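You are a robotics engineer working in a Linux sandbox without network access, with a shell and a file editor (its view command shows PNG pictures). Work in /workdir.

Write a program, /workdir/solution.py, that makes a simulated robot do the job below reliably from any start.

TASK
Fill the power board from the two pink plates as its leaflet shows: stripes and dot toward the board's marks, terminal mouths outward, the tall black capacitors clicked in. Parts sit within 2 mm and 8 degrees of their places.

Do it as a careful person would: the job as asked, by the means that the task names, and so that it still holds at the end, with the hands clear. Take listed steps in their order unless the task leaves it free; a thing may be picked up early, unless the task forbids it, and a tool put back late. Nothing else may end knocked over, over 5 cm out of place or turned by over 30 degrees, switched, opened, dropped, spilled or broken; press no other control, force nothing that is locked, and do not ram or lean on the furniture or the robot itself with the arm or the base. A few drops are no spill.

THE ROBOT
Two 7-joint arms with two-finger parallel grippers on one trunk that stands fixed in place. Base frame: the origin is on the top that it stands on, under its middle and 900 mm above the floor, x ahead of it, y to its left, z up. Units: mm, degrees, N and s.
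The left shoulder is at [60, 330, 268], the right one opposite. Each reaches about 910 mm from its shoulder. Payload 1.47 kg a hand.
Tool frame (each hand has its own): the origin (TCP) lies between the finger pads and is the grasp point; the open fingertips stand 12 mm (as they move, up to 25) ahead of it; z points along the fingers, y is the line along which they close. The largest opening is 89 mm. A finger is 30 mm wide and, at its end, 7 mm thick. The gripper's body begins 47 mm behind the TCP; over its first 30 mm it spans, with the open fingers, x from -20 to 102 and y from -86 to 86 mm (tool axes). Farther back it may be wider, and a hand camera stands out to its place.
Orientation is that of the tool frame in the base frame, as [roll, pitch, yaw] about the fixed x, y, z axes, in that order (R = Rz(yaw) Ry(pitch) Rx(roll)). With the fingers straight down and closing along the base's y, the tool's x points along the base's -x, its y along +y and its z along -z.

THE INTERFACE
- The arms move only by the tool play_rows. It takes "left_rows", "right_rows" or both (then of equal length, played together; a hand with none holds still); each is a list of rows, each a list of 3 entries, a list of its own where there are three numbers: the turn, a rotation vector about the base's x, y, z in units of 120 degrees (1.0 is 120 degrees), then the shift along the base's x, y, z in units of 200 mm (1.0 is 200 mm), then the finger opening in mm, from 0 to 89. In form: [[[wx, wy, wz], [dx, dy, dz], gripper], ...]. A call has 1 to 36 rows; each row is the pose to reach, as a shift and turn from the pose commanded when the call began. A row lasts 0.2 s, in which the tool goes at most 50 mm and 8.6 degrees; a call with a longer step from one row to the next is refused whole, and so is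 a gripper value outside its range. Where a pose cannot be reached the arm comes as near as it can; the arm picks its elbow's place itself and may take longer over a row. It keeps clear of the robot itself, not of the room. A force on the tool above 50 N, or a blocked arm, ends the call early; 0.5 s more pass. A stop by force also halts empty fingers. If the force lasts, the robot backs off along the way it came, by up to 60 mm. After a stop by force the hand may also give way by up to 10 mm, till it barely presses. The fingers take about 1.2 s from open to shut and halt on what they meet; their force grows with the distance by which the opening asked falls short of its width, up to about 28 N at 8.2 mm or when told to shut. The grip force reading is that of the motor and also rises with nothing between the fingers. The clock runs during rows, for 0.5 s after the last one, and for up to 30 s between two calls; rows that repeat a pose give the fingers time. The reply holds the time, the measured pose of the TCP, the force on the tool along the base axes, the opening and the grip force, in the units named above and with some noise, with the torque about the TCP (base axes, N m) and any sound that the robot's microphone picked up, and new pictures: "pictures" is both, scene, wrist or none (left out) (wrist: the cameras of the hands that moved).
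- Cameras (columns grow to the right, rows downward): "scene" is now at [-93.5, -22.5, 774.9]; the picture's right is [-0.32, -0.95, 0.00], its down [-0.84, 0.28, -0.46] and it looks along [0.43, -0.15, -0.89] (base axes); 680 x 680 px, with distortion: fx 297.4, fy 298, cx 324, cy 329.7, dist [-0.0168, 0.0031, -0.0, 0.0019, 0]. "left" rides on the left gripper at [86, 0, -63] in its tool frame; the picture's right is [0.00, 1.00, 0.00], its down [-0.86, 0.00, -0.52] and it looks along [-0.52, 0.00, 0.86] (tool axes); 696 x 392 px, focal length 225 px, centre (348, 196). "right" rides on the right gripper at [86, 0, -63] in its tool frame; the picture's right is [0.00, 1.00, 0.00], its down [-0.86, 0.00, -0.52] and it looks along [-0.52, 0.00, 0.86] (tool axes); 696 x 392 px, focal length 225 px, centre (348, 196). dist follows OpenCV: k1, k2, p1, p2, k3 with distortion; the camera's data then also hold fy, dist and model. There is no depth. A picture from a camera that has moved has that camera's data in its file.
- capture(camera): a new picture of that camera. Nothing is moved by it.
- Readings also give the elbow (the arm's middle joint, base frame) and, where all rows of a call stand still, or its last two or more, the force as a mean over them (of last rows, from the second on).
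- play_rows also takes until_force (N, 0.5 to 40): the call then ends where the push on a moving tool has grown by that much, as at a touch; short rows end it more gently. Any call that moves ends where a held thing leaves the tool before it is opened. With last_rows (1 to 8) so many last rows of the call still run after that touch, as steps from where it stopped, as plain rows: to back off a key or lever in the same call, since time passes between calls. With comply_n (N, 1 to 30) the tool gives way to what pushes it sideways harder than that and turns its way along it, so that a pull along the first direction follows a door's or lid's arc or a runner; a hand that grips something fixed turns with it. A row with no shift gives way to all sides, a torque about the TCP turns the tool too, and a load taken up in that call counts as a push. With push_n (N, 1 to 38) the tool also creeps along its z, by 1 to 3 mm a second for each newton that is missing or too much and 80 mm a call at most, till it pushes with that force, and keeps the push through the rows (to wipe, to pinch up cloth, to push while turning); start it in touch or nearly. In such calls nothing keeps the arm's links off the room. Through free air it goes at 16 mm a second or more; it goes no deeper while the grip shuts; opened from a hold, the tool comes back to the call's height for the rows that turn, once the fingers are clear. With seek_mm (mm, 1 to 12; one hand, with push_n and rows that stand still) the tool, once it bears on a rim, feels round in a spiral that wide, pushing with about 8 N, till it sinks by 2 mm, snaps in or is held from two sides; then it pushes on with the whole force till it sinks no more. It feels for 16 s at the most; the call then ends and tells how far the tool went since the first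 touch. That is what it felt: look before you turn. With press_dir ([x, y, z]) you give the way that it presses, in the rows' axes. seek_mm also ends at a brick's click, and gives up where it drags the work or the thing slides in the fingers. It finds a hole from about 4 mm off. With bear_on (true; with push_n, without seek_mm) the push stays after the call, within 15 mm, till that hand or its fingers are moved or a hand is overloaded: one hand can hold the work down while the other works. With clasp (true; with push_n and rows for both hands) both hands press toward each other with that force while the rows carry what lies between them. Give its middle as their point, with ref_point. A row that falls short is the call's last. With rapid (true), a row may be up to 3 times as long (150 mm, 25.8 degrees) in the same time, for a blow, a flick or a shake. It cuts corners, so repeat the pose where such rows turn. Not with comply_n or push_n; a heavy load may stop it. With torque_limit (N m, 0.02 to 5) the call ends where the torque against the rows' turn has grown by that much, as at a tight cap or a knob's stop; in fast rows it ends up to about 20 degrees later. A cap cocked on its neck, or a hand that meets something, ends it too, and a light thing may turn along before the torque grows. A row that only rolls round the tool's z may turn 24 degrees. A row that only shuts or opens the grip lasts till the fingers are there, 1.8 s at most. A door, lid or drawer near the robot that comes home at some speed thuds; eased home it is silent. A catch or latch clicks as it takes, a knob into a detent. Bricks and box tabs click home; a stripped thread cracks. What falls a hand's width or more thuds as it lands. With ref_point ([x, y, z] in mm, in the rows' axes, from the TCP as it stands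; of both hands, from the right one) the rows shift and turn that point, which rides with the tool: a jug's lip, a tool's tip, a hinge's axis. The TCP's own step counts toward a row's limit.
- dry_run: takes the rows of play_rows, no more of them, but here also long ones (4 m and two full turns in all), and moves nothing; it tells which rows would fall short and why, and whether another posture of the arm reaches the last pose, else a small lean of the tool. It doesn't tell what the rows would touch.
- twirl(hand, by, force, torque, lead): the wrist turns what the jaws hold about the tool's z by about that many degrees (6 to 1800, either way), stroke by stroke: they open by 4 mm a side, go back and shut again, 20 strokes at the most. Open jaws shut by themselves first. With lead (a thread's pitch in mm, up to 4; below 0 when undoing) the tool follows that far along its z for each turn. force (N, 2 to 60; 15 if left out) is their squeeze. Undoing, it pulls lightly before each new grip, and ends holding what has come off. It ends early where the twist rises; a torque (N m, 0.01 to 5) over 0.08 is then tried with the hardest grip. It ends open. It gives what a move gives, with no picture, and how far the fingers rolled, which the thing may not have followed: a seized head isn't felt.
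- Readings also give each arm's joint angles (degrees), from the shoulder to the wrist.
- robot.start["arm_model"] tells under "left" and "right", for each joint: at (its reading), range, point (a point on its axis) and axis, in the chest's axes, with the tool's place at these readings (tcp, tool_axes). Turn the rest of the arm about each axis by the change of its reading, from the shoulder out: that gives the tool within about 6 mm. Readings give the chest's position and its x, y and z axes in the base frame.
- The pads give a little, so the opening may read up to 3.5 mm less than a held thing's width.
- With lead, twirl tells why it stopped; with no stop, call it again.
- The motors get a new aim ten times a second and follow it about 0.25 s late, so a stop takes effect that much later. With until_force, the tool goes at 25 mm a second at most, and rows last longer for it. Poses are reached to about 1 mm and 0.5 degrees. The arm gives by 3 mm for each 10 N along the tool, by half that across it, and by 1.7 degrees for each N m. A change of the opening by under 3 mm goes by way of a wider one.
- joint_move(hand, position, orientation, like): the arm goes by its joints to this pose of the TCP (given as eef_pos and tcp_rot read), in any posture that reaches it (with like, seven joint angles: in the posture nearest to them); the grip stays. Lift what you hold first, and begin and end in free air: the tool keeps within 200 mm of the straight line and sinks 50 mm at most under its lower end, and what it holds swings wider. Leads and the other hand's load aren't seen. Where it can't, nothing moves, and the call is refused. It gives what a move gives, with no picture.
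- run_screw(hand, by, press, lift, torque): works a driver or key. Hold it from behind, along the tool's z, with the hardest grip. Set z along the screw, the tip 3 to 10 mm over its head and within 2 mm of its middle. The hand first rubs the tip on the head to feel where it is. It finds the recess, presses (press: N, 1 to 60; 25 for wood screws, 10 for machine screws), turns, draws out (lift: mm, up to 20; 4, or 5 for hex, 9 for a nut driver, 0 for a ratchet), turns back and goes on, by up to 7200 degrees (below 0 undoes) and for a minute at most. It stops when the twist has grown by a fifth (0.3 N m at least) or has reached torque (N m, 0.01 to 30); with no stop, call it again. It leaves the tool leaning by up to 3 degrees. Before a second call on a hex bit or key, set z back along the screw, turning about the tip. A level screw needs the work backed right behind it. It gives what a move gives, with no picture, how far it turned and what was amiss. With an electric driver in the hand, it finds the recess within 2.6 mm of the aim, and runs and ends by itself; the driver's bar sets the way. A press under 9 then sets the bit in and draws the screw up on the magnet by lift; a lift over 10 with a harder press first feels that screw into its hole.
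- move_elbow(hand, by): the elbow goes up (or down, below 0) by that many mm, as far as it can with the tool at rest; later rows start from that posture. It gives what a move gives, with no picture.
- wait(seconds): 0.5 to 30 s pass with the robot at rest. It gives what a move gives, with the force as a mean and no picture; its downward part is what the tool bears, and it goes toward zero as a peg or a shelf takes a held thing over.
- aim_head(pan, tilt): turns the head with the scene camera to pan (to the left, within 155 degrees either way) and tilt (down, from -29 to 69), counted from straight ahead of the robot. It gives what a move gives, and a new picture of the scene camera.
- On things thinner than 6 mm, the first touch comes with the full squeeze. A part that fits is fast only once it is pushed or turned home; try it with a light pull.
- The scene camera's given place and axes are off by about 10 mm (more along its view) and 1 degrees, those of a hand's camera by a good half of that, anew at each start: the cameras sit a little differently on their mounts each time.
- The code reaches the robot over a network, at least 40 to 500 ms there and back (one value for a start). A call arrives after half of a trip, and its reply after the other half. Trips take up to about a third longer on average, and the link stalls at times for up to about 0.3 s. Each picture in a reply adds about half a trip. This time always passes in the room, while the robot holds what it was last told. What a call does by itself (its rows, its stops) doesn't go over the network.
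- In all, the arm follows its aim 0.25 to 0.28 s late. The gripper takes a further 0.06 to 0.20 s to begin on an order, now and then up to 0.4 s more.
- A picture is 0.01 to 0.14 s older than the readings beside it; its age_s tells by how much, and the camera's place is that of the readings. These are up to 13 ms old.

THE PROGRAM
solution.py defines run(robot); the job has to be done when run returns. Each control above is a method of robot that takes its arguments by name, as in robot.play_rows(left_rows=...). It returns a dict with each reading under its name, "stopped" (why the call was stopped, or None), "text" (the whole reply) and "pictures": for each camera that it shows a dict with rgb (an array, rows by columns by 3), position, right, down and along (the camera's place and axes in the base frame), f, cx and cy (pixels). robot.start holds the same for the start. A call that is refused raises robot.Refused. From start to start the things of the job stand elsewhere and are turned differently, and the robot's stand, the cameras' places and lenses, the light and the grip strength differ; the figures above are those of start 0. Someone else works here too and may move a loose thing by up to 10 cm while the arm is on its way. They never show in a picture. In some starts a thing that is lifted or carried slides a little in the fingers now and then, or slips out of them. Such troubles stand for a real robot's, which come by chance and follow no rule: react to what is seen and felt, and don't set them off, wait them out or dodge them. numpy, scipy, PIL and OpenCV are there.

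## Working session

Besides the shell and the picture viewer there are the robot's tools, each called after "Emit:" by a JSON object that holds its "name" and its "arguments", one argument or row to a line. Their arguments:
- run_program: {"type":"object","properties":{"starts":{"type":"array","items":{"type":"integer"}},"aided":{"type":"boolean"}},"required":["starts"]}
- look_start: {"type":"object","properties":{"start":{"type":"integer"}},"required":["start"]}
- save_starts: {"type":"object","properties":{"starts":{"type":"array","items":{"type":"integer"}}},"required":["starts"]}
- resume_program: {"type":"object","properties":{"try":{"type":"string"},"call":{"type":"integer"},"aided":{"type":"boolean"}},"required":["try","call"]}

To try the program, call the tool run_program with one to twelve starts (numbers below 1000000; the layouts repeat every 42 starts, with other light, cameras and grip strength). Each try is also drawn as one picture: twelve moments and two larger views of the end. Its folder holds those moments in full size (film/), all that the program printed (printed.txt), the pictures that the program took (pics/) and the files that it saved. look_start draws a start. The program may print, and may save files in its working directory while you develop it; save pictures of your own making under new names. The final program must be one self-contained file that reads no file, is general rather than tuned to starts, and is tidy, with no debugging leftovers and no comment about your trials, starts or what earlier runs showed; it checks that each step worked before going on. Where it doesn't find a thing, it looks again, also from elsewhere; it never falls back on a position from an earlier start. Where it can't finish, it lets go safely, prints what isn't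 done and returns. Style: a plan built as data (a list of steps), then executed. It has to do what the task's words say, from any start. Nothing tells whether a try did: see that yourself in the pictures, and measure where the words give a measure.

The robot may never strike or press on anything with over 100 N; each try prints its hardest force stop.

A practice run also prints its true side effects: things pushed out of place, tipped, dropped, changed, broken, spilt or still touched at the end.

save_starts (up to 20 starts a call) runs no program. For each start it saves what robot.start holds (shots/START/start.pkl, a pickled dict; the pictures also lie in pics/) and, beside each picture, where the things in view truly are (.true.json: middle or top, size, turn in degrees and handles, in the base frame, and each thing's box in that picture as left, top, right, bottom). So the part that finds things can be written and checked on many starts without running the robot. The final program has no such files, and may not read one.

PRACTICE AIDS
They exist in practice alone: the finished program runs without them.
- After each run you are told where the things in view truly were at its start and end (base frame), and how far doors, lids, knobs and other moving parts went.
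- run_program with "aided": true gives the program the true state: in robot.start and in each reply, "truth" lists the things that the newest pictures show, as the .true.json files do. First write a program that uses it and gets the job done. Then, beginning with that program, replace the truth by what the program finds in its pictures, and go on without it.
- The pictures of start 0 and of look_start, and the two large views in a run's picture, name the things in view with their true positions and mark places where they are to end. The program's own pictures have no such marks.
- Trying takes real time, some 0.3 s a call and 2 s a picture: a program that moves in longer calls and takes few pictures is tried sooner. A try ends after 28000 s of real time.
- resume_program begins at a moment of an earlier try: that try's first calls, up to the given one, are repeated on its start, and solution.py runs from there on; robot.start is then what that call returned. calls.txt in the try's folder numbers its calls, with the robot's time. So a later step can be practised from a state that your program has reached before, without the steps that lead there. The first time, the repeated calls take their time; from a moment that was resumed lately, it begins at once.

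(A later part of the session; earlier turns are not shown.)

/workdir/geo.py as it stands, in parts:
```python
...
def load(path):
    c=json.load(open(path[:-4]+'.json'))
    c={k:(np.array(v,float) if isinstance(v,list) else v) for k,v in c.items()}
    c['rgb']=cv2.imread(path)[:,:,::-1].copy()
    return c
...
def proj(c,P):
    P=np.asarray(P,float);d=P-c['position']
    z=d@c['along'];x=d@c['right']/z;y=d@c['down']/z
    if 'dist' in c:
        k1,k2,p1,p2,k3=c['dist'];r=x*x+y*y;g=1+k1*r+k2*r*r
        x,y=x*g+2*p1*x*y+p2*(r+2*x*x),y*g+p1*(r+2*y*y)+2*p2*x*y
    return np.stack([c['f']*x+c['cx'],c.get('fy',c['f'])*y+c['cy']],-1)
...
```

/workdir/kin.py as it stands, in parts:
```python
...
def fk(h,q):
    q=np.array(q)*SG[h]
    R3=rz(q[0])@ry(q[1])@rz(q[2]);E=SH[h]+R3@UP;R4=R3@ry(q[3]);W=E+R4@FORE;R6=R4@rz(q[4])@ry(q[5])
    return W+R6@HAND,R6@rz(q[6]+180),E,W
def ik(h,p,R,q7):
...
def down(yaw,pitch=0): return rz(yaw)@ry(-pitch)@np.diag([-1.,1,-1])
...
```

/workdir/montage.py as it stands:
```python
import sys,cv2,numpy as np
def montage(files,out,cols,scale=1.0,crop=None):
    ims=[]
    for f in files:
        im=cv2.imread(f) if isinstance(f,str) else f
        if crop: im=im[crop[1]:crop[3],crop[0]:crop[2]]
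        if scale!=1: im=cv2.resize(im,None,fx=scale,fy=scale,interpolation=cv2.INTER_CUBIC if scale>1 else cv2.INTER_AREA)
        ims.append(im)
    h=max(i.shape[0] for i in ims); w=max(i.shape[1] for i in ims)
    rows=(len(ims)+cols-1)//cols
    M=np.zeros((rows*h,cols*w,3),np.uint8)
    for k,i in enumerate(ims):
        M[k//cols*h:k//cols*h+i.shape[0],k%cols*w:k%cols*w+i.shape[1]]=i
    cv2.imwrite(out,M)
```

```bash
cd /workdir; sed '/^if __name__/,$d' kin.py > lib1.py; cat >> lib1.py <<'E'
CAM_P=np.array([86.,0,-63]); CAM_ALONG=np.array([-0.518,0,0.8555])
def posture(h,p,R,near=None):
    best=None
    for q7 in np.arange(-168,169,2.):
        for q in ik(h,p,R,q7):
            want=-155 if h=='right' else 0
            c=abs(q[4]-want)+0.3*abs(q[2])+0.5*max(0,abs(q[2])-90)
            if near is not None: c+=0.05*np.abs(q-near).sum()
            if best is None or c<best[0]: best=(c,q)
    return best[1]
class Arm:
    def __init__(s,robot,name):
        s.r=robot;s.n=name;s.note(robot.start);s.sync();s.g=min(robot.start[name+'_grip_width'],89)
    def note(s,rep):
        s.mp=np.array(rep[s.n+'_eef_pos'],float);s.mR=Rot.from_euler('xyz',rep[s.n+'_tcp_rot'],degrees=True).as_matrix();s.q=np.array(rep[s.n+'_joint angles'])
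    def sync(s): s.p,s.R=s.mp,s.mR
    def log(s,tag,rep):
        s.note(rep)
        e=Rot.from_matrix(s.mR@s.R.T).as_rotvec(degrees=True)
        print(tag,s.n[0],np.round(s.p,1),'err',np.round(s.mp-s.p,1),np.round(e,1),'q',np.round(s.q).astype(int),'F',rep.get(s.n+'_mean force',rep[s.n+'_wrist_force']),'g',rep[s.n+'_grip_width'],rep[s.n+'_finger_force'],'t',rep['time'],rep['stopped'] or '',{k:v for k,v in rep.items() if k not in s.r.start and 'mean' not in k and 'allow' not in k} or '')
    def rows(s,p,R,g,step=40,astep=8,hold=0):
        d=np.array(p,float)-s.p;w=Rot.from_matrix(R@s.R.T).as_rotvec(degrees=True)
        n=min(36-hold,max(1,int(np.ceil(max(np.linalg.norm(d)/step,np.linalg.norm(w)/astep)))))
        fr=[(i+1)/n for i in range(n)]+[1]*hold
        return [[(w*f/120).tolist(),(d*f/200).tolist(),float(g)] for f in fr]
    def go(s,p=None,R=None,g=None,step=40,hold=0,tag='rows',**kw):
        p=s.p if p is None else np.array(p,float);R=s.R if R is None else R;g=s.g if g is None else g
        rep=s.r.play_rows(**{s.n+'_rows':s.rows(p,R,g,step,hold=hold)},**kw)
        p0=s.p;s.p,s.R,s.g=p,R,g
        s.log(tag,rep)
        if rep['stopped']:
            if 'row\'s line' in rep['stopped']:
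                d=(p-p0)/np.linalg.norm(p-p0);s.p=p0+d*((s.mp-p0)@d)
            else: s.sync()
        return rep
    def joints(s,q,n=1):
        q0=s.q.copy()
        for i in range(n):
            qq=q0+(q-q0)*(i+1)/n;p,R,_,_=fk(s.n,qq)
            rep=s.r.joint_move(hand=s.n,position=p.tolist(),orientation=Rot.from_matrix(R).as_euler('xyz',degrees=True).tolist(),like=qq.tolist())
            s.p,s.R=p,R;s.log('jm dq%.0f'%np.abs(np.array(rep[s.n+'_joint angles'])-qq).max(),rep)
        return rep
    def to(s,p,R,n=None):
        q=posture(s.n,p,R,s.q)
        return s.joints(q,n or int(np.ceil(np.abs(q-s.q)[:6].max()/60)))
    def wait(s,t=0.5):
        rep=s.r.wait(seconds=t);s.log('wait',rep);return rep
    def look(s,target,dist,R):
        s.to(np.array(target,float)-R@CAM_ALONG*dist-R@CAM_P,R)
        return s.r.capture(camera=s.n)['pictures'][s.n]
E
cat lib1.py > solution.py; cat >> solution.py <<'E'
def run(robot):
    L=Arm(robot,'left');A=Arm(robot,'right')
    L.go([380,-60,300]); L.to([300,250,280],down(0))
    A.to([250,-600,300],down(-55))
    A.to([340,-300,200],down(0))
    for d,yaw,pit,t in ((200,0,-25,(0,0)),(160,-12,-20,(10,0)),(170,-60,-10,(0,0)),(170,-100,-20,(0,0)),(150,-100,0,(0,30)),(180,-100,-10,(0,-50)),(200,-30,-30,(0,0)),(140,30,0,(0,-30)),(170,80,-10,(0,0)),(170,150,0,(0,0))):
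        A.look([307+t[0],-216+t[1],12],d,down(yaw,pit))
    A.to([330,-200,150],down(0))
    A.to([390,-50,150],down(0))
    A.go([390,-50,60])
    print('small steps')
    for k in range(6): A.go(A.p+[0.3,0,0])
    for k in range(6): A.go(A.p+[-0.3,0,0])
    for k in range(4): A.go(A.p+[0,0.3,0])
    for k in range(4): A.go(A.p+[0,-0.3,0])
    for k in range(2): A.wait()
    for g in (89,60,40,25,12,0):
        A.go([385,-50,40],down(0),g=g,hold=6)
        A.go([385,-50,5],step=2,until_force=3)
        A.wait(0.6)
        robot.capture(camera='right')
    A.go([385,-50,130],g=35)
    A.to([330,-150,130],down(0))
    L.to([330,120,150],down(-90,40));robot.capture(camera='left')
    A.to([330,-150,130],down(90));robot.capture(camera='left')
E
```

```text
(no output)
```

Emit:
{"name": "run_program", "arguments": {
  "starts": [0],
  "aided": true
}}

```text
start 0: the program ran to its end; ended at 110 s after 88 calls; force stops 0; side effects: none; picture: runs/008_start0/film.png
truly, at the start (base frame, mm): solder pallet middle [307.0, -216.0, 12.0], turned -102.0 degrees; potted transformer middle [266.0, 110.0, 25.0], turned 20.0 degrees; finned regulator middle [289.0, 42.0, 27.0], turned -70.0 degrees; ring choke middle [215.0, 92.0, 24.0], turned -70.0 degrees; bridge rectifier middle [240.0, 24.0, 14.0], turned 20.0 degrees; film capacitor middle [172.0, 76.0, 18.0], turned -70.0 degrees; film capacitor middle [197.0, 8.0, 18.0], turned 20.0 degrees; mains terminal middle [142.0, 25.0, 18.0], turned -70.0 degrees; filter capacitor middle [318.0, -422.0, 21.0], turned -85.0 degrees; filter capacitor middle [322.0, -470.0, 21.0], turned 95.0 degrees; filter capacitor middle [326.0, -518.0, 21.0], turned -175.0 degrees; upright fuse holder middle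 [232.0, -525.0, 21.0], turned 5.0 degrees; output relay middle [271.0, -436.0, 19.0], turned 95.0 degrees; output relay middle [277.0, -505.0, 19.0], turned -85.0 degrees; output terminal middle [225.0, -429.0, 18.0], turned -85.0 degrees; output terminal middle [228.0, -477.0, 18.0], turned 95.0 degrees
truly, at the end (base frame, mm): solder pallet middle [307.0, -216.0, 12.0], turned -102.0 degrees; potted transformer middle [266.0, 110.0, 25.0], turned 20.0 degrees; finned regulator middle [289.0, 42.0, 27.0], turned -70.0 degrees; ring choke middle [215.0, 92.0, 24.0], turned -70.0 degrees; bridge rectifier middle [240.0, 24.0, 14.0], turned 20.0 degrees; film capacitor middle [172.0, 76.0, 18.0], turned -70.0 degrees; film capacitor middle [197.0, 8.0, 18.0], turned 20.0 degrees; mains terminal middle [142.0, 25.0, 18.0], turned -70.0 degrees; filter capacitor middle [318.0, -422.0, 21.0], turned -85.0 degrees; filter capacitor middle [322.0, -470.0, 21.0], turned 95.0 degrees; output relay middle [271.0, -436.0, 19.0], turned 95.0 degrees; output terminal middle [225.0, -429.0, 18.0], turned -85.0 degrees; snap-in capacitor middle [369.0, -426.0, 28.0], turned 95.0 degrees; kitting plate middle [211.0, 50.0, 6.0], turned -70.0 degrees; capacitor middle [340.0, 314.0, 10.0], turned 107.0 degrees; power board leaflet middle [562.0, -297.0, 133.0], turned -86.0 degrees
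m so far': '57 N', 'stops so far': 4, 'stopped in row 11 (right hand)': 'the arm was blocked (hand on something outside); the commanded pose is now the measured one'}
wait r [386.9 -47.2  29. ] err [0.2 0.1 0. ] [0. 0. 0.] q [  66   41  -36  103 -147  -46   12] F [0.0, 0.21, 0.08] g 11.9 0.1 t 91.9  {'the right wrist leant on something, up to 14 N': '', 'hardest press of base, trunk or arm so far': '57 N', 'stops so far': 4}
rows r [385. -50.  40.] err [-0.2 -0.7 -0.3] [-0.2 -0.1 -0.2] q [  67   40  -38  103 -148  -48   14] F [-0.2, -0.25, 0.21] g 0.0 23.0 t 94.1  {'hardest press of base, trunk or arm so far': '57 N', 'stops so far': 4}
rows r [385. -50.   5.] err [ 0.3  1.4 23.7] [ 0.3 -0.2 -0.2] q [  66   41  -37  103 -147  -47   13] F [-0.8, -0.5, -0.7] g 0.0 22.7 t 96.5 stopped in row 10 (right hand): the arm was blocked (hand on something outside); the commanded pose is now the measured one {'the right wrist leant on something, up to 57 N': '', 'hardest press of base, trunk or arm so far': '57 N', 'stops so far': 5, 'stopped in row 10 (right hand)': 'the arm was blocked (hand on something outside); the commanded pose is now the measured one'}
wait r [385.3 -48.6  28.7] err [0.2 0.  0. ] [-0.1  0.  -0. ] q [  66   41  -37  103 -147  -47   13] F [-0.08, 0.1, 0.3] g 0.0 22.6 t 97.7  {'the right wrist leant on something, up to 20 N': '', 'hardest press of base, trunk or arm so far': '57 N', 'stops so far': 5}
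rows r [385. -50. 130.] err [ 0.8  0.6 -0.7] [ 0.1 -0.1  0. ] q [  71   32  -44   99 -154  -58   18] F [-0.6, 0.2, 0.4] g 35.0 0.1 t 99.0  {'hardest press of base, trunk or arm so far': '57 N', 'stops so far': 5}
jm dq1 r [ 330. -150.  130.] err [-0.1  0.1  0.1] [ 0.2 -0.1 -0.1] q [  93   19  -70  125 -157  -50    9] F [-0.6, -0.2, 0.2] g 35.0 0.1 t 100.5  {'hardest press of base, trunk or arm so far': '57 N', 'stops so far': 5}
jm dq1 l [342.7 188.2 225.8] err [-0.1  0.4 -0.6] [0.  0.3 0.2] q [ 45 -45 -30 156   1  53 -28] F [-0.1, 0.4, 0.4] g 88.8 0.1 t 104.0  {'hardest press of base, trunk or arm so far': '57 N', 'stops so far': 5}
jm dq4 l [330. 120. 150.] err [ 0.   0.  -0.3] [0.3 0.1 0.1] q [ 73 -44 -58 167   3  26 106] F [1.0, 0.5, 0.7] g 88.8 0.2 t 107.4  {'hardest press of base, trunk or arm so far': '57 N', 'stops so far': 5}
jm dq2 r [ 330. -150.  130.] err [ 0.4  0.3 -0. ] [ 0.1  0.1 -0.1] q [  92   18  -69  125 -157  -50  -81] F [-1.1, 0.0, 0.0] g 35.0 0.1 t 110.1  {'hardest press of base, trunk or arm so far': '57 N', 'stops so far': 5}
```

```bash
cd /workdir; sed -e "s/'hardest press.*//" -e 's/ g 89.0 0.[01]//' runs/008_start0/printed.txt | cut -c1-260 | head -62
```

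```text
rows l [380. -60. 300.] err [-1.3 -0.5  1.3] [-0.1 -0.1 -0. ] q [  42    5    9   99   -1   76 -129] F [0.7, 0.0, 0.5] g 88.8 0.2 t 1.4  
jm dq1 l [300. 250. 280.] err [-0.4  0.1 -0. ] [-0.2 -0.1 -0. ] q [  19  -46   -1  146    0   80 -161] F [-1.0, -0.4, 0.6] g 88.8 0.1 t 3.4  
jm dq3 r [ 107.2 -889.7  568.8] err [-0.1  0.2  0.4] [ 0.2 -0.1 -0.2] q [-102  -18   18  112  -54   28   53] F [-0.1, -0.5, 0.9] t 5.4  
jm dq2 r [ 368.5 -804.4  494. ] err [0.3 0.2 0.2] [-0.1 -0.1 -0.1] q [-129  -21   49  109 -106  -25   14] F [0.8, -0.5, 0.6] t 7.2  
jm dq0 r [ 250. -600.  300.] err [ 0.2  0.2 -0.2] [-0.  -0.1  0.1] q [-156  -24   79  106 -155  -80  -28] F [1.0, -0.5, -0.4] t 9.0  
jm dq0 r [ 342.3 -458.5  250.2] err [ 0.6  0.8 -0.4] [0.1 0.1 0.2] q [-118  -24   75  117 -156  -71  -26] F [0.7, -0.1, 0.9] t 10.7  
jm dq1 r [ 340. -300.  200.] err [-0.3  0.3 -0.2] [-0.3 -0.1 -0.2] q [ -78  -23   69  129 -156  -62  -23] F [0.0, 0.9, 0.2] t 12.2  
jm dq2 r [ 351.6 -247.4  238.2] err [-0.2  0.1  0.1] [-0.  -0.1  0. ] q [ -34   -5   30  124 -156  -65  -18] F [0.8, -0.1, 0.6] g 89.0 0.2 t 14.0  
jm dq0 r [ 346.4 -218.5  179.3] err [-0.1  0.1  0.1] [-0.  -0.1  0.1] q [   6   14   -5  118 -155  -68  -13] F [0.4, 0.2, -0.4] t 15.6  
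jm dq1 r [ 336.7 -216.   117.4] err [ 0.2 -0.2 -0.1] [ 0.   0.2 -0.3] q [  48   32  -41  112 -155  -72   -7] F [0.2, 0.2, -0.3] t 17.2  
jm dq0 r [ 344.6 -221.9   80.4] err [-0.5 -0.  -0.1] [-0.1  0.1  0.1] q [  39   29  -32  117 -155  -60    2] F [-0.2, -0.2, -0.9] t 18.4  
jm dq1 r [ 313.1 -226.6   93.5] err [ 0.1 -0.7  0.2] [ 0.3  0.1 -0. ] q [  21    7  -11  136 -164  -42   57] F [0.0, -0.1, -0.9] t 20.5  
jm dq28 r [ 302.4 -241.9   90.2] err [-0.2 -0.6  0.2] [-0.1  0.1  0. ] q [  11   -1  -19  150 -145  -36   63] F [-0.5, -0.3, 0.0] t 22.2  
jm dq1 r [ 292.6 -217.1   71. ] err [-0.3  0.1 -0.3] [ 0.1  0.1 -0.2] q [  51    8  -45  144 -150  -38   82] F [0.1, -0.8, 0.6] t 24.0  
jm dq1 r [ 305.6 -194.2   77.3] err [0.7 0.4 0.4] [-0.   0.   0.1] q [  89   16  -69  137 -155  -40  101] F [0.1, -0.1, -0.4] t 25.5  
jm dq0 r [ 293.9 -225.9   76.7] err [ 0.1 -0.2  0.4] [-0.  -0.1  0.1] q [  41    6  -31  141 -160  -39   94] F [-0.1, -0.1, -0.4] t 27.5  
jm dq2 r [ 305.5 -274.5  102.9] err [0.  0.2 0.1] [ 0.3 -0.1  0.1] q [  -9   -3    8  144 -163  -38   85] F [0.4, -0.3, -0.3] t 29.2  
jm dq1 r [ 340.6 -235.4  114.4] err [ 0.3 -0.2  0.2] [-0.1 -0.   0.2] q [   6   26   -3  114 -162  -67   22] F [0.3, 0.7, -0.4] t 31.4  
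jm dq0 r [ 324.1 -239.3   79.9] err [-0.2  0.8  0.1] [ 0.2 -0.1  0.3] q [  42   21  -35  126 -159  -52   -8] F [0.4, 0.2, -0.1] t 33.1  
jm dq1 r [ 318.7 -239.3   68.8] err [ 0.4 -0.3 -0.3] [ 0.1 -0.  -0.2] q [  77   15  -66  139 -157  -37  -37] F [0.5, 0.0, -0.5] t 34.6  
jm dq2 r [ 309.1 -203.9   93.5] err [0.8 0.2 0.2] [ 0.1 -0.1  0. ] q [  94   26  -73  131 -157  -48  -74] F [-0.4, 1.0, 0.1] t 36.3  
jm dq3 r [ 308.8 -217.    94.4] err [-0.5 -0.1 -0.3] [ 0.   0.  -0.1] q [  96   15  -81  138 -158  -42 -151] F [1.2, 0.3, -0.5] t 38.8  
jm dq1 r [ 330. -200.  150.] err [-0.3  0.1  0.7] [-0.1 -0.1 -0.2] q [ 104   20  -91  130 -155  -54   -3] F [-0.3, 0.4, -0.2] t 42.6  
jm dq1 r [390. -50. 150.] err [ 0.4 -0.1 -0. ] [0.1 0.1 0.1] q [  70   32  -43   96 -156  -62   19] F [-0.4, -1.3, 0.1] t 44.4  
rows r [390. -50.  60.] err [0.3 0.3 0.9] [0.1 0.1 0.1] q [  66   38  -38  101 -150  -51   14] F [0.0, -0.4, -0.1] t 45.9  
small steps
rows r [390.3 -50.   60. ] err [-0.4  0.3  0.9] [0.2 0.1 0.2] q [  66   38  -38  101 -150  -51   14] F [0.1, -0.2, 0.0] t 46.6  
rows r [390.6 -50.   60. ] err [-0.6  0.4  1. ] [0.2 0.  0.2] q [  66   38  -38  101 -150  -51   14] F [-0.1, -0.5, -0.4] t 47.4  
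rows r [390.9 -50.   60. ] err [ 0.1 -0.1  1.1] [0.2 0.  0.2] q [  66   38  -38  101 -150  -51   14] F [-0.4, 0.8, -0.2] t 48.2  
rows r [391.2 -50.   60. ] err [-0.3 -0.1  1. ] [0.2 0.  0.2] q [  66   38  -38  101 -150  -51   14] F [0.1, -0.3, -0.3] t 49.0  
rows r [391.5 -50.   60. ] err [ 0.5 -0.5 -0.1] [0.1 0.1 0.1] q [  66   39  -38  101 -150  -51   14] F [0.5, -0.4, 0.1] t 49.8  
rows r [391.8 -50.   60. ] err [-0.7 -1.2  0.5] [0.2 0.1 0.2] q [  66   38  -38  101 -150  -51   14] F [-0.2, -0.7, -0.8] t 50.6  
rows r [391.5 -50.   60. ] err [-0.3 -1.1  0.5] [0.2 0.  0.2] q [  66   38  -38  101 -150  -51   14] F [-0.2, 0.3, -0.1] t 51.4  
rows r [391.2 -50.   60. ] err [-0.1 -1.1  0.5] [0.2 0.  0.2] q [  66   38  -38  101 -150  -51   14] F [0.1, -0.4, 0.7] g 89.0 0.2 t 52.2  
rows r [390.9 -50.   60. ] err [-0.8 -0.4  0.4] [0.2 0.  0.2] q [  66   38  -38  102 -150  -51   14] F [0.4, -0.3, 0.3] t 53.0  
rows r [390.6 -50.   60. ] err [-0.4 -0.4  0.5] [0.2 0.  0.2] q [  66   38  -38  102 -150  -51   14] F [-0.4, 0.4, 0.4] t 53.7  
rows r [390.3 -50.   60. ] err [-0.1 -0.4  0.5] [0.2 0.  0.2] q [  66   38  -38  102 -150  -51   14] F [-0.1, 0.4, -0.2] t 54.5  
rows r [390. -50.  60.] err [ 0.2 -0.5  0.5] [0.2 0.  0.2] q [  66   38  -38  102 -150  -51   14] F [0.0, 0.6, -0.5] t 55.5  
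rows r [390.  -49.7  60. ] err [0.6 0.2 0.6] [0.2 0.  0.2] q [  66   38  -38  101 -150  -51   14] F [0.1, -0.2, -0.3] t 56.3  
rows r [390.  -49.4  60. ] err [ 0.5 -0.2  0.4] [0.2 0.1 0.2] q [  66   38  -38  101 -150  -51   14] F [0.0, 0.5, -0.5] t 57.1  
rows r [390.  -49.1  60. ] err [-0.4 -0.1  0.5] [0.2 0.  0.2] q [  66   38  -38  101 -150  -51   14] F [-0.5, -0.1, 0.3] t 57.9  
rows r [390.  -48.8  60. ] err [-0.3 -0.5  0.6] [0.2 0.  0.2] q [  66   38  -38  101 -150  -51   14] F [0.7, -0.9, 0.7] t 58.7  
rows r [390.  -49.1  60. ] err [-0.3 -0.2  0.5] [0.2 0.  0.2] q [  66   38  -38  101 -150  -51   14] F [0.4, -0.4, 1.2] t 59.5  
rows r [390.  -49.4  60. ] err [-0.3  0.1  0.5] [0.2 0.  0.2] q [  66   38  -38  101 -150  -51   14] F [-1.1, 0.4, 0.1] t 60.2  
rows r [390.  -49.7  60. ] err [-0.3  0.4  0.5] [0.2 0.  0.2] q [  66   38  -38  101 -150  -51   14] F [0.2, -0.3, 0.8] t 61.0  
rows r [390. -50.  60.] err [-0.8 -0.3  0.4] [0.2 0.1 0.2] q [  66   38  -38  102 -150  -51   14] F [-0.7, -0.5, 0.1] t 61.8  
wait r [390. -50.  60.] err [-0.8 -0.2  0.5] [0.2 0.  0.2] q [  66   38  -38  102 -150  -51   14] F [0.03, 0.02, -0.02] t 62.9  
wait r [390. -50.  60.] err [-0.8 -0.2  0.5] [0.2 0.  0.2] q [  66   38  -38  102 -150  -51   14] F [-0.01, 0.2, -0.24] t 64.0  
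rows r [385. -50.  40.] err [ 0.6  0.1 -0.2] [0.2 0.  0.2] q [  66   40  -37  103 -149  -48   14] F [0.05, 0.13, -0.06] t 66.0  
rows r [385. -50.   5.] err [-0.9  0.1 31.5] [0.1 0.1 0.2] q [  66   40  -37  103 -148  -48   13] F [0.1, 1.2, 0.8] t 67.4 stopped in row 4 (right hand): the force on the tool changed by as much as was asked; the commanded pose now lies on the row's line, as f
wait r [385.  -50.   36.5] err [-0.9  0.1  0. ] [0.1 0.1 0.1] q [  66   40  -37  103 -148  -48   13] F [-0.19, 0.05, 0.48] t 68.5  
rows r [385. -50.  40.] err [ 0.1  0.4 -0.7] [0.1 0.1 0.1] q [  66   40  -37  103 -149  -48   14] F [-0.12, -0.21, 0.11] g 60.0 0.0 t 70.8  
rows r [385. -50.   5.] err [ 0.   0.9 23.7] [ 0.5 -0.1  0.3] q [  65   40  -36  104 -148  -46   12] F [0.4, -0.4, 0.7] g 60.0 0.1 t 73.4 stopped in row 10 (right hand): the arm was blocked (hand on something outside); the commanded pose is now the measured on
wait r [385.  -49.1  28.7] err [-0.4 -0.3 -0.1] [-0.   0.1 -0.1] q [  65   40  -36  104 -148  -46   12] F [-0.16, -0.01, 0.11] g 60.0 0.1 t 74.5  {'the right wrist leant on something, up to 9 N': '', 
rows r [385. -50.  40.] err [-0.2 -0.9 -0.7] [ 0.   0.2 -0.3] q [  66   40  -37  103 -148  -48   14] F [0.02, 0.01, 0.2] g 39.8 0.1 t 76.6  {
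rows r [385. -50.   5.] err [ 0.8  1.9 24.5] [ 0.4 -0.  -0.2] q [  65   41  -36  103 -147  -47   13] F [-0.2, -0.1, -0.1] g 39.8 0.1 t 79.1 stopped in row 10 (right hand): the arm was blocked (hand on something outside); the commanded pose is now the measured 
wait r [385.8 -48.1  29.5] err [0.1 0.3 0. ] [ 0.1 -0.   0. ] q [  65   41  -36  103 -147  -47   13] F [0.11, -0.1, 0.08] g 39.8 0.1 t 80.3  {'the right wrist leant on something, up to 8 N': '', 
rows r [385. -50.  40.] err [0.1 0.3 0.1] [ 0.   0.1 -0.2] q [  66   40  -37  103 -148  -48   14] F [-0.23, 0.19, 0.13] g 24.7 0.0 t 82.4  {
rows r [385. -50.   5.] err [ 0.8  1.9 24.2] [ 0.5 -0.2 -0.1] q [  65   41  -36  103 -147  -47   13] F [-1.2, -0.1, 0.6] g 24.7 0.0 t 84.9 stopped in row 10 (right hand): the arm was blocked (hand on something outside); the commanded pose is now the measured o
wait r [385.8 -48.1  29.2] err [ 0.1 -0.4  0.2] [0. 0. 0.] q [  65   41  -36  103 -147  -47   13] F [-0.24, -0.16, -0.1] g 24.7 0.0 t 86.1  {'the right wrist leant on something, up to 6 N': '', 
rows r [385. -50.  40.] err [-0.9  0.   0.1] [ 0.1 -0.  -0.1] q [  66   40  -38  103 -148  -48   14] F [-0.07, -0.17, 0.04] g 11.9 0.0 t 88.2  {
rows r [385. -50.   5.] err [ 1.9  2.8 24. ] [ 0.7 -0.4 -0.1] q [  66   41  -36  103 -147  -46   12] F [-1.4, -0.3, 0.8] g 11.9 0.0 t 90.8 stopped in row 11 (right hand): the arm was blocked (hand on something outside); the commanded pose is now the measured o
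```

```bash
cd /workdir
ls runs/008_start0/pics/*.png | xargs -n1 basename | tr '\n' ' '; python3 -c "
from montage import *
from geo import *
import glob
f=sorted(glob.glob('runs/008_start0/pics/*left.png'))[1:]
montage([cv2.rotate(cv2.imread(x),cv2.ROTATE_180) for x in f],'v/a.png',2,2.2,(150,0,550,330))
c=load(sorted(glob.glob('runs/008_start0/pics/*right.png'))[1])
U,V=np.meshgrid(np.arange(-135,135,.2),np.arange(105,-105,-.2))
a=np.radians(-102)
P=np.stack([307+U*np.cos(a)-V*np.sin(a),-216+U*np.sin(a)+V*np.cos(a),U*0+12],-1)
uv=proj(c,P).astype(np.float32)
cv2.imwrite('v/b.png',cv2.convertScaleAbs(cv2.remap(c['rgb'],uv[...,0],uv[...,1],cv2.INTER_CUBIC)[:,:,::-1],alpha=1.5))
"
```

```text
000_left.png 000_right.png 000_scene.png 014_right.png 016_right.png 018_right.png 020_right.png 024_right.png 028_right.png 030_right.png 034_right.png 036_right.png 039_right.png 073_right.png 078_right.png 083_right.png 088_right.png 093_right.png 098_right.png 104_left.png 107_left.png 
```

View /workdir/v/a.png

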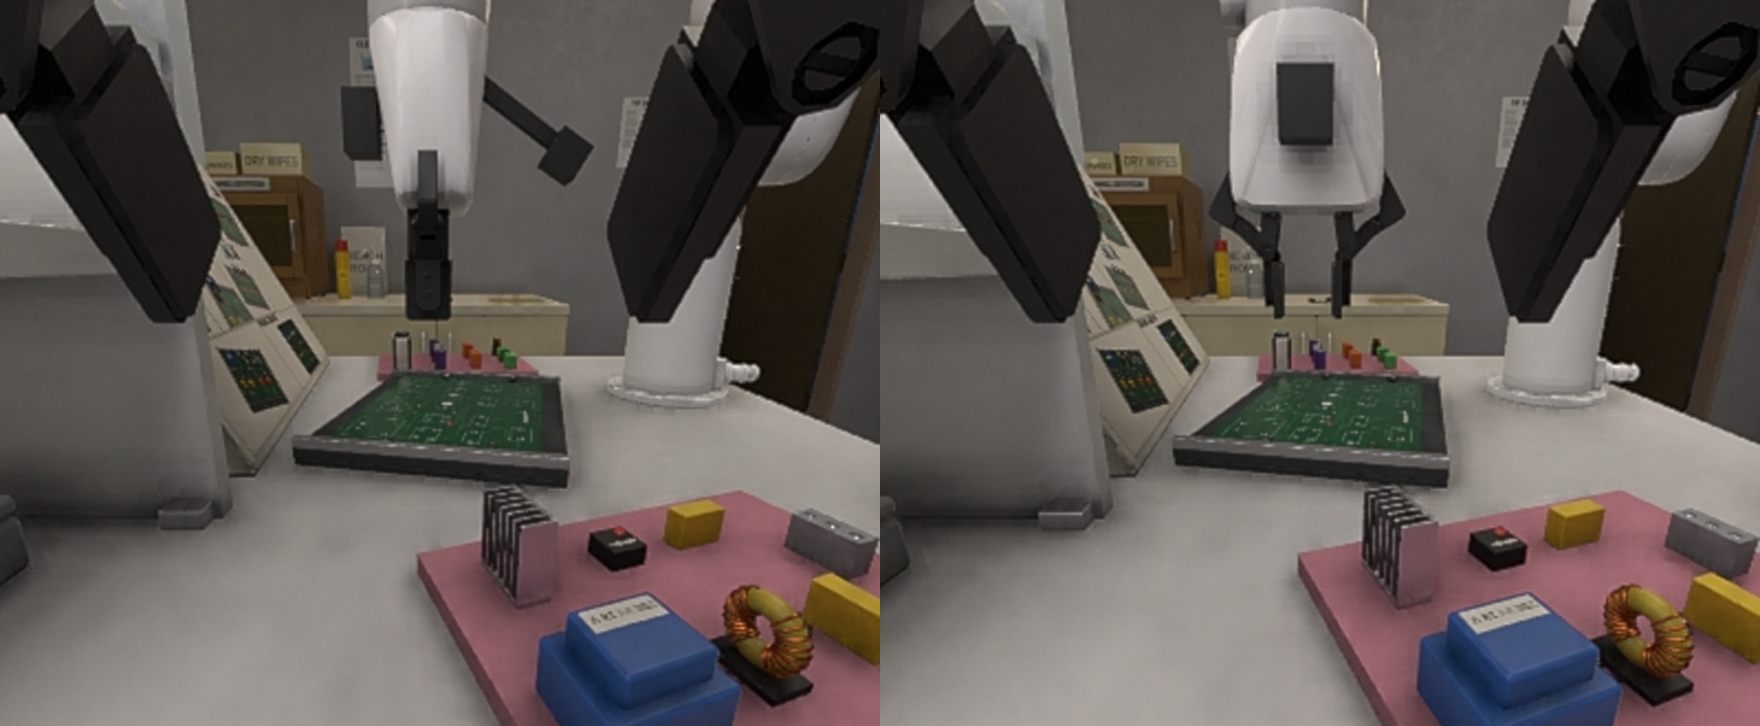

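View /workdir/v/b.png

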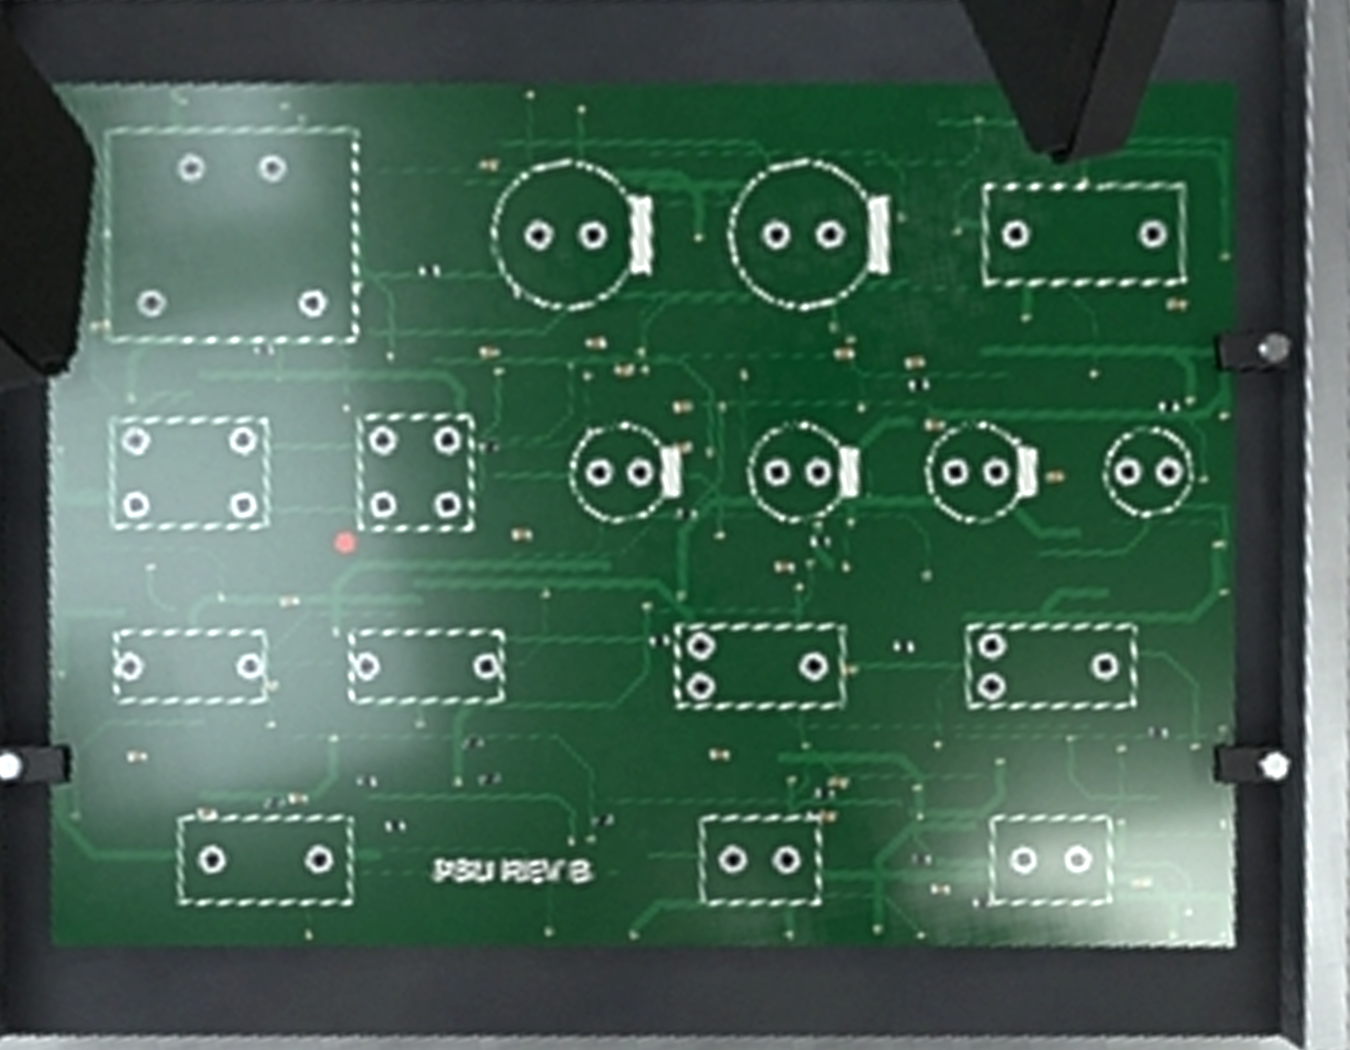

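```bash
cd /workdir; cat > t_cal.py <<'E'
from geo import *
import glob,re
from scipy.optimize import least_squares
from scipy.spatial.transform import Rotation as Rot
np.set_printoptions(precision=2,suppress=True,linewidth=160)
two=lambda a:[(-a,0),(a,0)]
FP=[((-76,52),[(-7.5,12.5),(7.5,12.5),(-15,-12.5),(15,-12.5)]),((-14,52),two(5)),((30,52),two(5)),((82,52),two(12.7)),
((-84,8),[(a,b) for a in(-10,10) for b in(-6,6)]),((-42,8),[(a,b) for a in(-6,6) for b in(-6,6)]),((-4,8),two(3.75)),((29,8),two(3.75)),((62,8),two(3.75)),((94,8),two(3.75)),
((-84,-28),two(11.25)),((-40,-28),two(11.25)),((22,-28),[(-11,3.75),(-11,-3.75),(10,0)]),((76,-28),[(-11,3.75),(-11,-3.75),(10,0)]),((-70,-64),two(10)),((22,-64),two(5)),((76,-64),two(5))]
PADS=np.array([np.add(c,p) for c,ps in FP for p in ps],float)
def ring(res,n):
    r=np.hypot(*np.meshgrid(*[np.arange(-n,n+1)*res]*2))
    t=np.where(r<1.2,0,np.where(r<2.4,1,0.3)).astype(np.float32)
    return cv2.GaussianBlur(t,(0,0),0.4/res)
def cam2(c,x):
    R=np.c_[c['right'],c['down'],c['along']];R=Rot.from_matrix(R).as_matrix()
    d=dict(c);d['position']=c['position']+R@x[:3];R=R@Rot.from_rotvec(np.radians(x[3:6])).as_matrix()
    d['right'],d['down'],d['along']=R.T
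    if len(x)>6: d['f']=c['f']+x[6];d['cx']=c['cx']+x[7];d['cy']=c['cy']+x[8];d['dist']=[x[9]/100,0,0,0,0]
    return d
def world(b,uv):
    a=np.radians(b[2]);uv=np.asarray(uv)
    return np.stack([b[0]+uv[...,0]*np.cos(a)-uv[...,1]*np.sin(a),b[1]+uv[...,0]*np.sin(a)+uv[...,1]*np.cos(a),b[3]+0*uv[...,0]],-1)
def detect(c,b,search):
    g=c['rgb'].astype(np.float32).mean(2);res=.2;n=15;m=n+int(search/res);T=ring(res,n);out=[]
    G=np.stack(np.meshgrid(*[np.arange(-m,m+1)*res]*2),-1)
    for i,p in enumerate(PADS):
        uv=proj(c,world(b,p+G)).astype(np.float32)
        if uv.min()<0 or uv[...,0].max()>695 or uv[...,1].max()>391: continue
        s=cv2.matchTemplate(cv2.remap(g,uv[...,0],uv[...,1],cv2.INTER_CUBIC),T,cv2.TM_CCOEFF_NORMED)
        y,x=np.unravel_index(s.argmax(),s.shape)
        if s[y,x]<.6 or min(x,y)==0 or max(x,y)==len(s)-1: continue
        dx=(s[y,x-1]-s[y,x+1])/2/(s[y,x-1]+s[y,x+1]-2*s[y,x]);dy=(s[y-1,x]-s[y+1,x])/2/(s[y-1,x]+s[y+1,x]-2*s[y,x])
        out.append((i,proj(c,world(b,p+(np.array([x+dx,y+dy])-(m-n))*res)),s[y,x]))
    return out
if __name__=='__main__':
    cs=[load(f) for f in sorted(glob.glob('runs/008_start0/pics/*right.png'))[1:11]]
    # seed from hand-read ortho
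    a=np.radians(-102);px={0:(190,166),9:(1152,233),len(PADS)-1:(1077,859),len(PADS)-6:(212,859),14:(383,504)}
    seed=[(i,proj(cs[0],world([307,-216,-102,12],[-135+p[0]*.2,105-p[1]*.2])),1) for i,p in px.items()]
    b=least_squares(lambda b:np.concatenate([proj(cs[0],world(b,PADS[i]))-u for i,u,_ in seed]),[307,-216,-102,12]).x;print(b)
    x=np.r_[b,np.zeros(6)]
    def res(x,D,P=PADS): return np.concatenate([(proj(cam2(c,x[4:]),world(x[:4],P[[o[0] for o in d]]))-np.array([o[1] for o in d])).ravel() for c,d in zip(cs,D)])
    for n,se in ((1,2.5),(2,2.5),(3,3),(4,3),(7,3),(10,3),(10,1.5),(10,1)):
        D=[detect(cam2(c,x[4:]),x[:4],se) for c in cs[:n]]
        x=least_squares(lambda x:np.r_[res(x,D),x[4:]*[.03,.03,.03,.3,.3,.3]],x,loss='soft_l1',f_scale=.3).x
        print(n,[len(d) for d in D],x,res(x,D).std())
    y=least_squares(lambda x:res(x,D),np.r_[x,0,0,0,0],loss='soft_l1',f_scale=.3).x;print(y,res(y,D).std())
    z=least_squares(lambda z:np.r_[res(z[:14],D,PADS+z[14:].reshape(-1,2)),z[14:]*.3],np.r_[y,PADS.ravel()*0],loss='soft_l1',f_scale=.3).x
    print(z[:14],res(z[:14],D,PADS+z[14:].reshape(-1,2)).std());print(z[14:].reshape(-1,2).T)
    for c,d in zip(cs,D):
        r=(proj(cam2(c,x[4:]),world(x[:4],PADS[[o[0] for o in d]]))-np.array([o[1] for o in d]));print(r.mean(0),r.std(0),np.mean([o[2] for o in d]))
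    pickle.dump(x,open('cal008.pkl','wb'))
    for s in range(6):
        st=pickle.load(open(f'shots/{s}/start.pkl','rb'))
        for h in ('left','right'):
            c=st['pictures'][h];R=Rot.from_euler('xyz',st[h+'_tcp_rot'],degrees=True).as_matrix()
            print(s,h,R.T@(c['position']-st[h+'_eef_pos']),R.T@c['along']*100,R.T@c['right']*100)
E
python3 t_cal.py
```

```text
[ 308.78 -210.28 -101.96   26.4 ]
1 [42] [ 307.8  -209.44 -101.97   26.28    0.      0.     -0.      0.25    0.22    0.02] 0.04784752457089085
2 [42, 40] [ 305.96 -212.02 -101.46   27.64   -2.86   -1.56   -1.49    0.27    0.3    -0.49] 0.04650077210524136
3 [42, 40, 42] [ 307.11 -215.59 -102.33   19.02   -5.74   -1.67    7.21    0.18    0.11    0.36] 0.0720890230716165
4 [42, 40, 42, 41] [ 307.34 -215.31 -102.38   20.53   -5.35   -1.15    5.76    0.22    0.09    0.41] 0.07095906497797085
7 [42, 40, 42, 41, 42, 33, 42] [ 307.33 -215.41 -101.99   20.18   -5.84   -1.22    6.06    0.18    0.24    0.02] 0.17578740372863738
10 [42, 40, 42, 41, 42, 33, 42, 37, 42, 41] [ 307.25 -215.47 -101.98   19.89   -6.01   -1.38    6.36    0.15    0.27    0.03] 0.31278889763765066
10 [42, 40, 42, 41, 42, 33, 42, 37, 42, 41] [ 307.25 -215.47 -101.98   19.9    -6.01   -1.38    6.36    0.15    0.27    0.03] 0.3129555427793131
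10 [42, 40, 42, 41, 42, 33, 42, 34, 36, 41] [ 307.25 -215.47 -101.98   19.89   -6.01   -1.37    6.36    0.15    0.27    0.03] 0.29657018191332496
[ 307.25 -215.47 -101.98   19.84   -6.39   -1.56    6.75    0.27    0.17    0.04   -0.56   -1.01   -0.72    0.15] 0.27365919617585294
[ 307.25 -215.47 -101.99   19.87   -6.39   -1.55    6.69    0.31    0.17    0.05   -0.81   -0.97   -0.87    0.42] 0.27073386380476583
[[ 0.06  0.06  0.03 -0.04 -0.01 -0.01  0.06  0.07  0.07 -0.04 -0.03 -0.02 -0.04 -0.04 -0.06 -0.06 -0.06 -0.06 -0.04  0.03 -0.01  0.09  0.03  0.08  0.    0.01
  -0.08 -0.07 -0.05 -0.09 -0.    0.01  0.04  0.06  0.06  0.01 -0.02 -0.02  0.    0.04  0.01  0.05]
 [-0.02  0.04 -0.01  0.02  0.06  0.07  0.06  0.06  0.04  0.03  0.01 -0.01  0.01  0.    0.01  0.02 -0.    0.01  0.01  0.02  0.02  0.02  0.02  0.02  0.03  0.02
  -0.04 -0.05 -0.03 -0.05 -0.04 -0.05 -0.03 -0.02 -0.05 -0.03 -0.01 -0.03 -0.07 -0.07 -0.01  0.  ]]
[-0.22 -0.16] [0.06 0.05] 0.9495669
[ 0.04 -0.13] [0.13 0.07] 0.9465453
[-0.   -0.07] [0.06 0.08] 0.94620067
[0.08 0.18] [0.07 0.1 ] 0.948198
[0.01 0.13] [0.1  0.12] 0.9235285
[-0.03 -0.17] [0.09 0.06] 0.94700295
[0.4 0.1] [0.08 0.1 ] 0.9414333
[-0.79 -0.08] [0.24 0.2 ] 0.93511385
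[0.41 0.53] [0.35 0.29] 0.9541393
[-0.07 -0.04] [0.14 0.14] 0.9386449
0 left [ 86.9  -0.4 -63.1] [-51.8    0.1   85.53] [  0.19 100.    -0.  ]
0 right [ 86.3   0.3 -64.2] [-51.77   0.06  85.56] [  0.13 100.    -0.  ]
1 left [ 86.    0.4 -63.3] [-51.79   0.03  85.54] [  0.04 100.    -0.01]
1 right [ 86.3  -0.4 -63.7] [-51.79  -0.01  85.54] [ -0.   100.     0.01]
2 left [ 86.7    0.05 -63.3 ] [-51.67  -0.02  85.62] [ -0.07 100.    -0.02]
2 right [ 86.    0.5 -64.2] [-51.69  -0.02  85.6 ] [ -0.03 100.    -0.  ]
3 left [ 86.7  -0.5 -63.4] [-51.79   0.11  85.54] [  0.11 100.    -0.06]
3 right [ 86.2   0.3 -63.9] [-51.79   0.09  85.54] [  0.09 100.    -0.05]
4 left [ 85.8  -0.3 -63. ] [-51.71  -0.09  85.59] [  0.04 100.     0.13]
4 right [ 86.3  -0.2 -63.8] [-51.72  -0.04  85.59] [  0.05 100.     0.08]
5 left [ 86.    0.4 -63.3] [-51.76   0.01  85.57] [  0.05 100.     0.01]
5 right [ 86.1  -0.2 -63.7] [-51.75   0.03  85.57] [  0.07 100.     0.01]
```

```bash
cd /workdir
cat > t_cal2.py <<'E'
from t_cal import *
from kin import *
cs=[load(f) for f in sorted(glob.glob('runs/008_start0/pics/*right.png'))[1:11]]
x=pickle.load(open('cal008.pkl','rb'))
D=[detect(cam2(c,x[4:]),x[:4],2) for c in cs]
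views=((200,0,-25,(0,0)),(160,-12,-20,(10,0)),(170,-60,-10,(0,0)),(170,-100,-20,(0,0)),(150,-100,0,(0,30)),(180,-100,-10,(0,-50)),(200,-30,-30,(0,0)),(140,30,0,(0,-30)),(170,80,-10,(0,0)),(170,150,0,(0,0)))
CAM_P=np.array([86.,0,-63]); CAM_ALONG=np.array([-0.518,0,0.8555])
rows=[]
for l in open('runs/008_start0/printed.txt'):
    if l.startswith('jm'):
        v=[np.array(s.split(),float) for s in re.findall(r'\[([^\]]*)\]',l)[:4]];rows.append(v)
cs2=[]
for c,d,(dd,yaw,pit,t) in zip(cs,D,views):
    R=down(yaw,pit);p=np.array([307+t[0],-216+t[1],12])-R@CAM_ALONG*dd-R@CAM_P
    v=min(rows,key=lambda v:np.linalg.norm(v[0]-p));p=p+v[1];R=Rot.from_rotvec(v[2],degrees=True).as_matrix()@R
    Rc=np.c_[c['right'],c['down'],c['along']];N=np.array([[0,1,0],[-.8555,0,-.518],[-.518,0,.8555]]).T
    # per-view pose error
    e=least_squares(lambda e:(proj(cam2(cam2(c,x[4:]),e),world(x[:4],PADS[[o[0] for o in d]]))-np.array([o[1] for o in d])).ravel(),np.zeros(6)).x
    print(R.T@(c['position']-p),c['position']-p-R@CAM_P,Rot.from_matrix(Rc@(R@N).T).as_rotvec(degrees=True),'| seen',Rc@e[:3],Rc@e[3:],v[3],c['age_s'])
    c2=dict(c);c2['position']=p+R@CAM_P;c2['right'],c2['down'],c2['along']=(R@N).T;cs2.append(c2)
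def res(x,cs): return np.concatenate([(proj(cam2(c,x[4:]),world(x[:4],PADS[[o[0] for o in d]]))-np.array([o[1] for o in d])).ravel() for c,d in zip(cs,D)])
for k in (cs,cs2):
    y=least_squares(lambda x:res(x,k),x).x;print(y,res(y,k).std())
E
python3 t_cal2.py
```

```text
[ 86.5    0.53 -63.95] [-0.04  0.53  1.07] [-0.05  0.03  0.14] | seen [ 0.19 -0.01  0.08] [-0.05  0.1  -0.01] [  48.   32.  -41.  112. -155.  -72.   -7.] 0.106
[ 86.4    0.17 -63.86] [-0.05  0.19  0.95] [ 0.01 -0.05  0.07] | seen [ 0.34  0.18 -0.09] [-0.04  0.15 -0.01] [  39.   29.  -32.  117. -155.  -60.    2.] 0.121
[ 86.66   0.2  -63.58] [-0.1   0.57  0.69] [ 0.   -0.05  0.07] | seen [0.19 0.05 0.1 ] [ 0.01  0.08 -0.02] [  21.    7.  -11.  136. -164.  -42.   57.] 0.121
[ 87.2    0.06 -63.78] [0.21 0.84 1.14] [ 0.04 -0.06  0.1 ] | seen [ 0.45 -0.32 -0.03] [ 0.06  0.14 -0.03] [  11.   -1.  -19.  150. -145.  -36.   63.] 0.125
[ 86.36  -0.01 -63.57] [0.06 0.35 0.57] [ 0.03 -0.08  0.06] | seen [ 0.14 -0.03  0.26] [0.04 0.08 0.01] [  89.   16.  -69.  137. -155.  -40.  101.] 0.103
[ 86.76   0.27 -64.14] [0.36 0.49 1.26] [-0.04  0.03  0.06] | seen [ 0.27 -0.15 -0.06] [0.09 0.1  0.03] [  -9.   -3.    8.  144. -163.  -38.   85.] 0.113
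[ 86.81   0.13 -63.76] [-0.21  0.27  1.06] [-0.02  0.01  0.07] | seen [ 0.55  0.21 -0.02] [0.01 0.09 0.07] [   6.   26.   -3.  114. -162.  -67.   22.] 0.107
[ 85.97   0.34 -63.9 ] [-0.15  0.31  0.9 ] [ 0.01 -0.07  0.14] | seen [ 0.19 -0.07 -0.09] [-0.05  0.05 -0.16] [  77.   15.  -66.  139. -157.  -37.  -37.] 0.127
[ 86.02   0.1  -63.43] [-0.09  0.07  0.43] [-0.11 -0.08  0.13] | seen [0.1  0.23 0.8 ] [-0.    0.14 -0.09] [  94.   26.  -73.  131. -157.  -48.  -74.] 0.112
[ 86.23  -0.43 -64.17] [0.41 0.26 1.17] [-0.08 -0.12  0.03] | seen [ 0.24  0.05 -0.18] [0.05 0.06 0.09] [  96.   15.  -81.  138. -158.  -42. -151.] 0.116
[ 307.24 -215.47 -101.96   19.83   -6.1    -1.4     6.43    0.15    0.29    0.02] 0.31038820917326426
[ 307.   -215.73 -102.07   18.88   -5.78   -1.42    6.35    0.27    0.21    0.03] 0.21568484009121366
```

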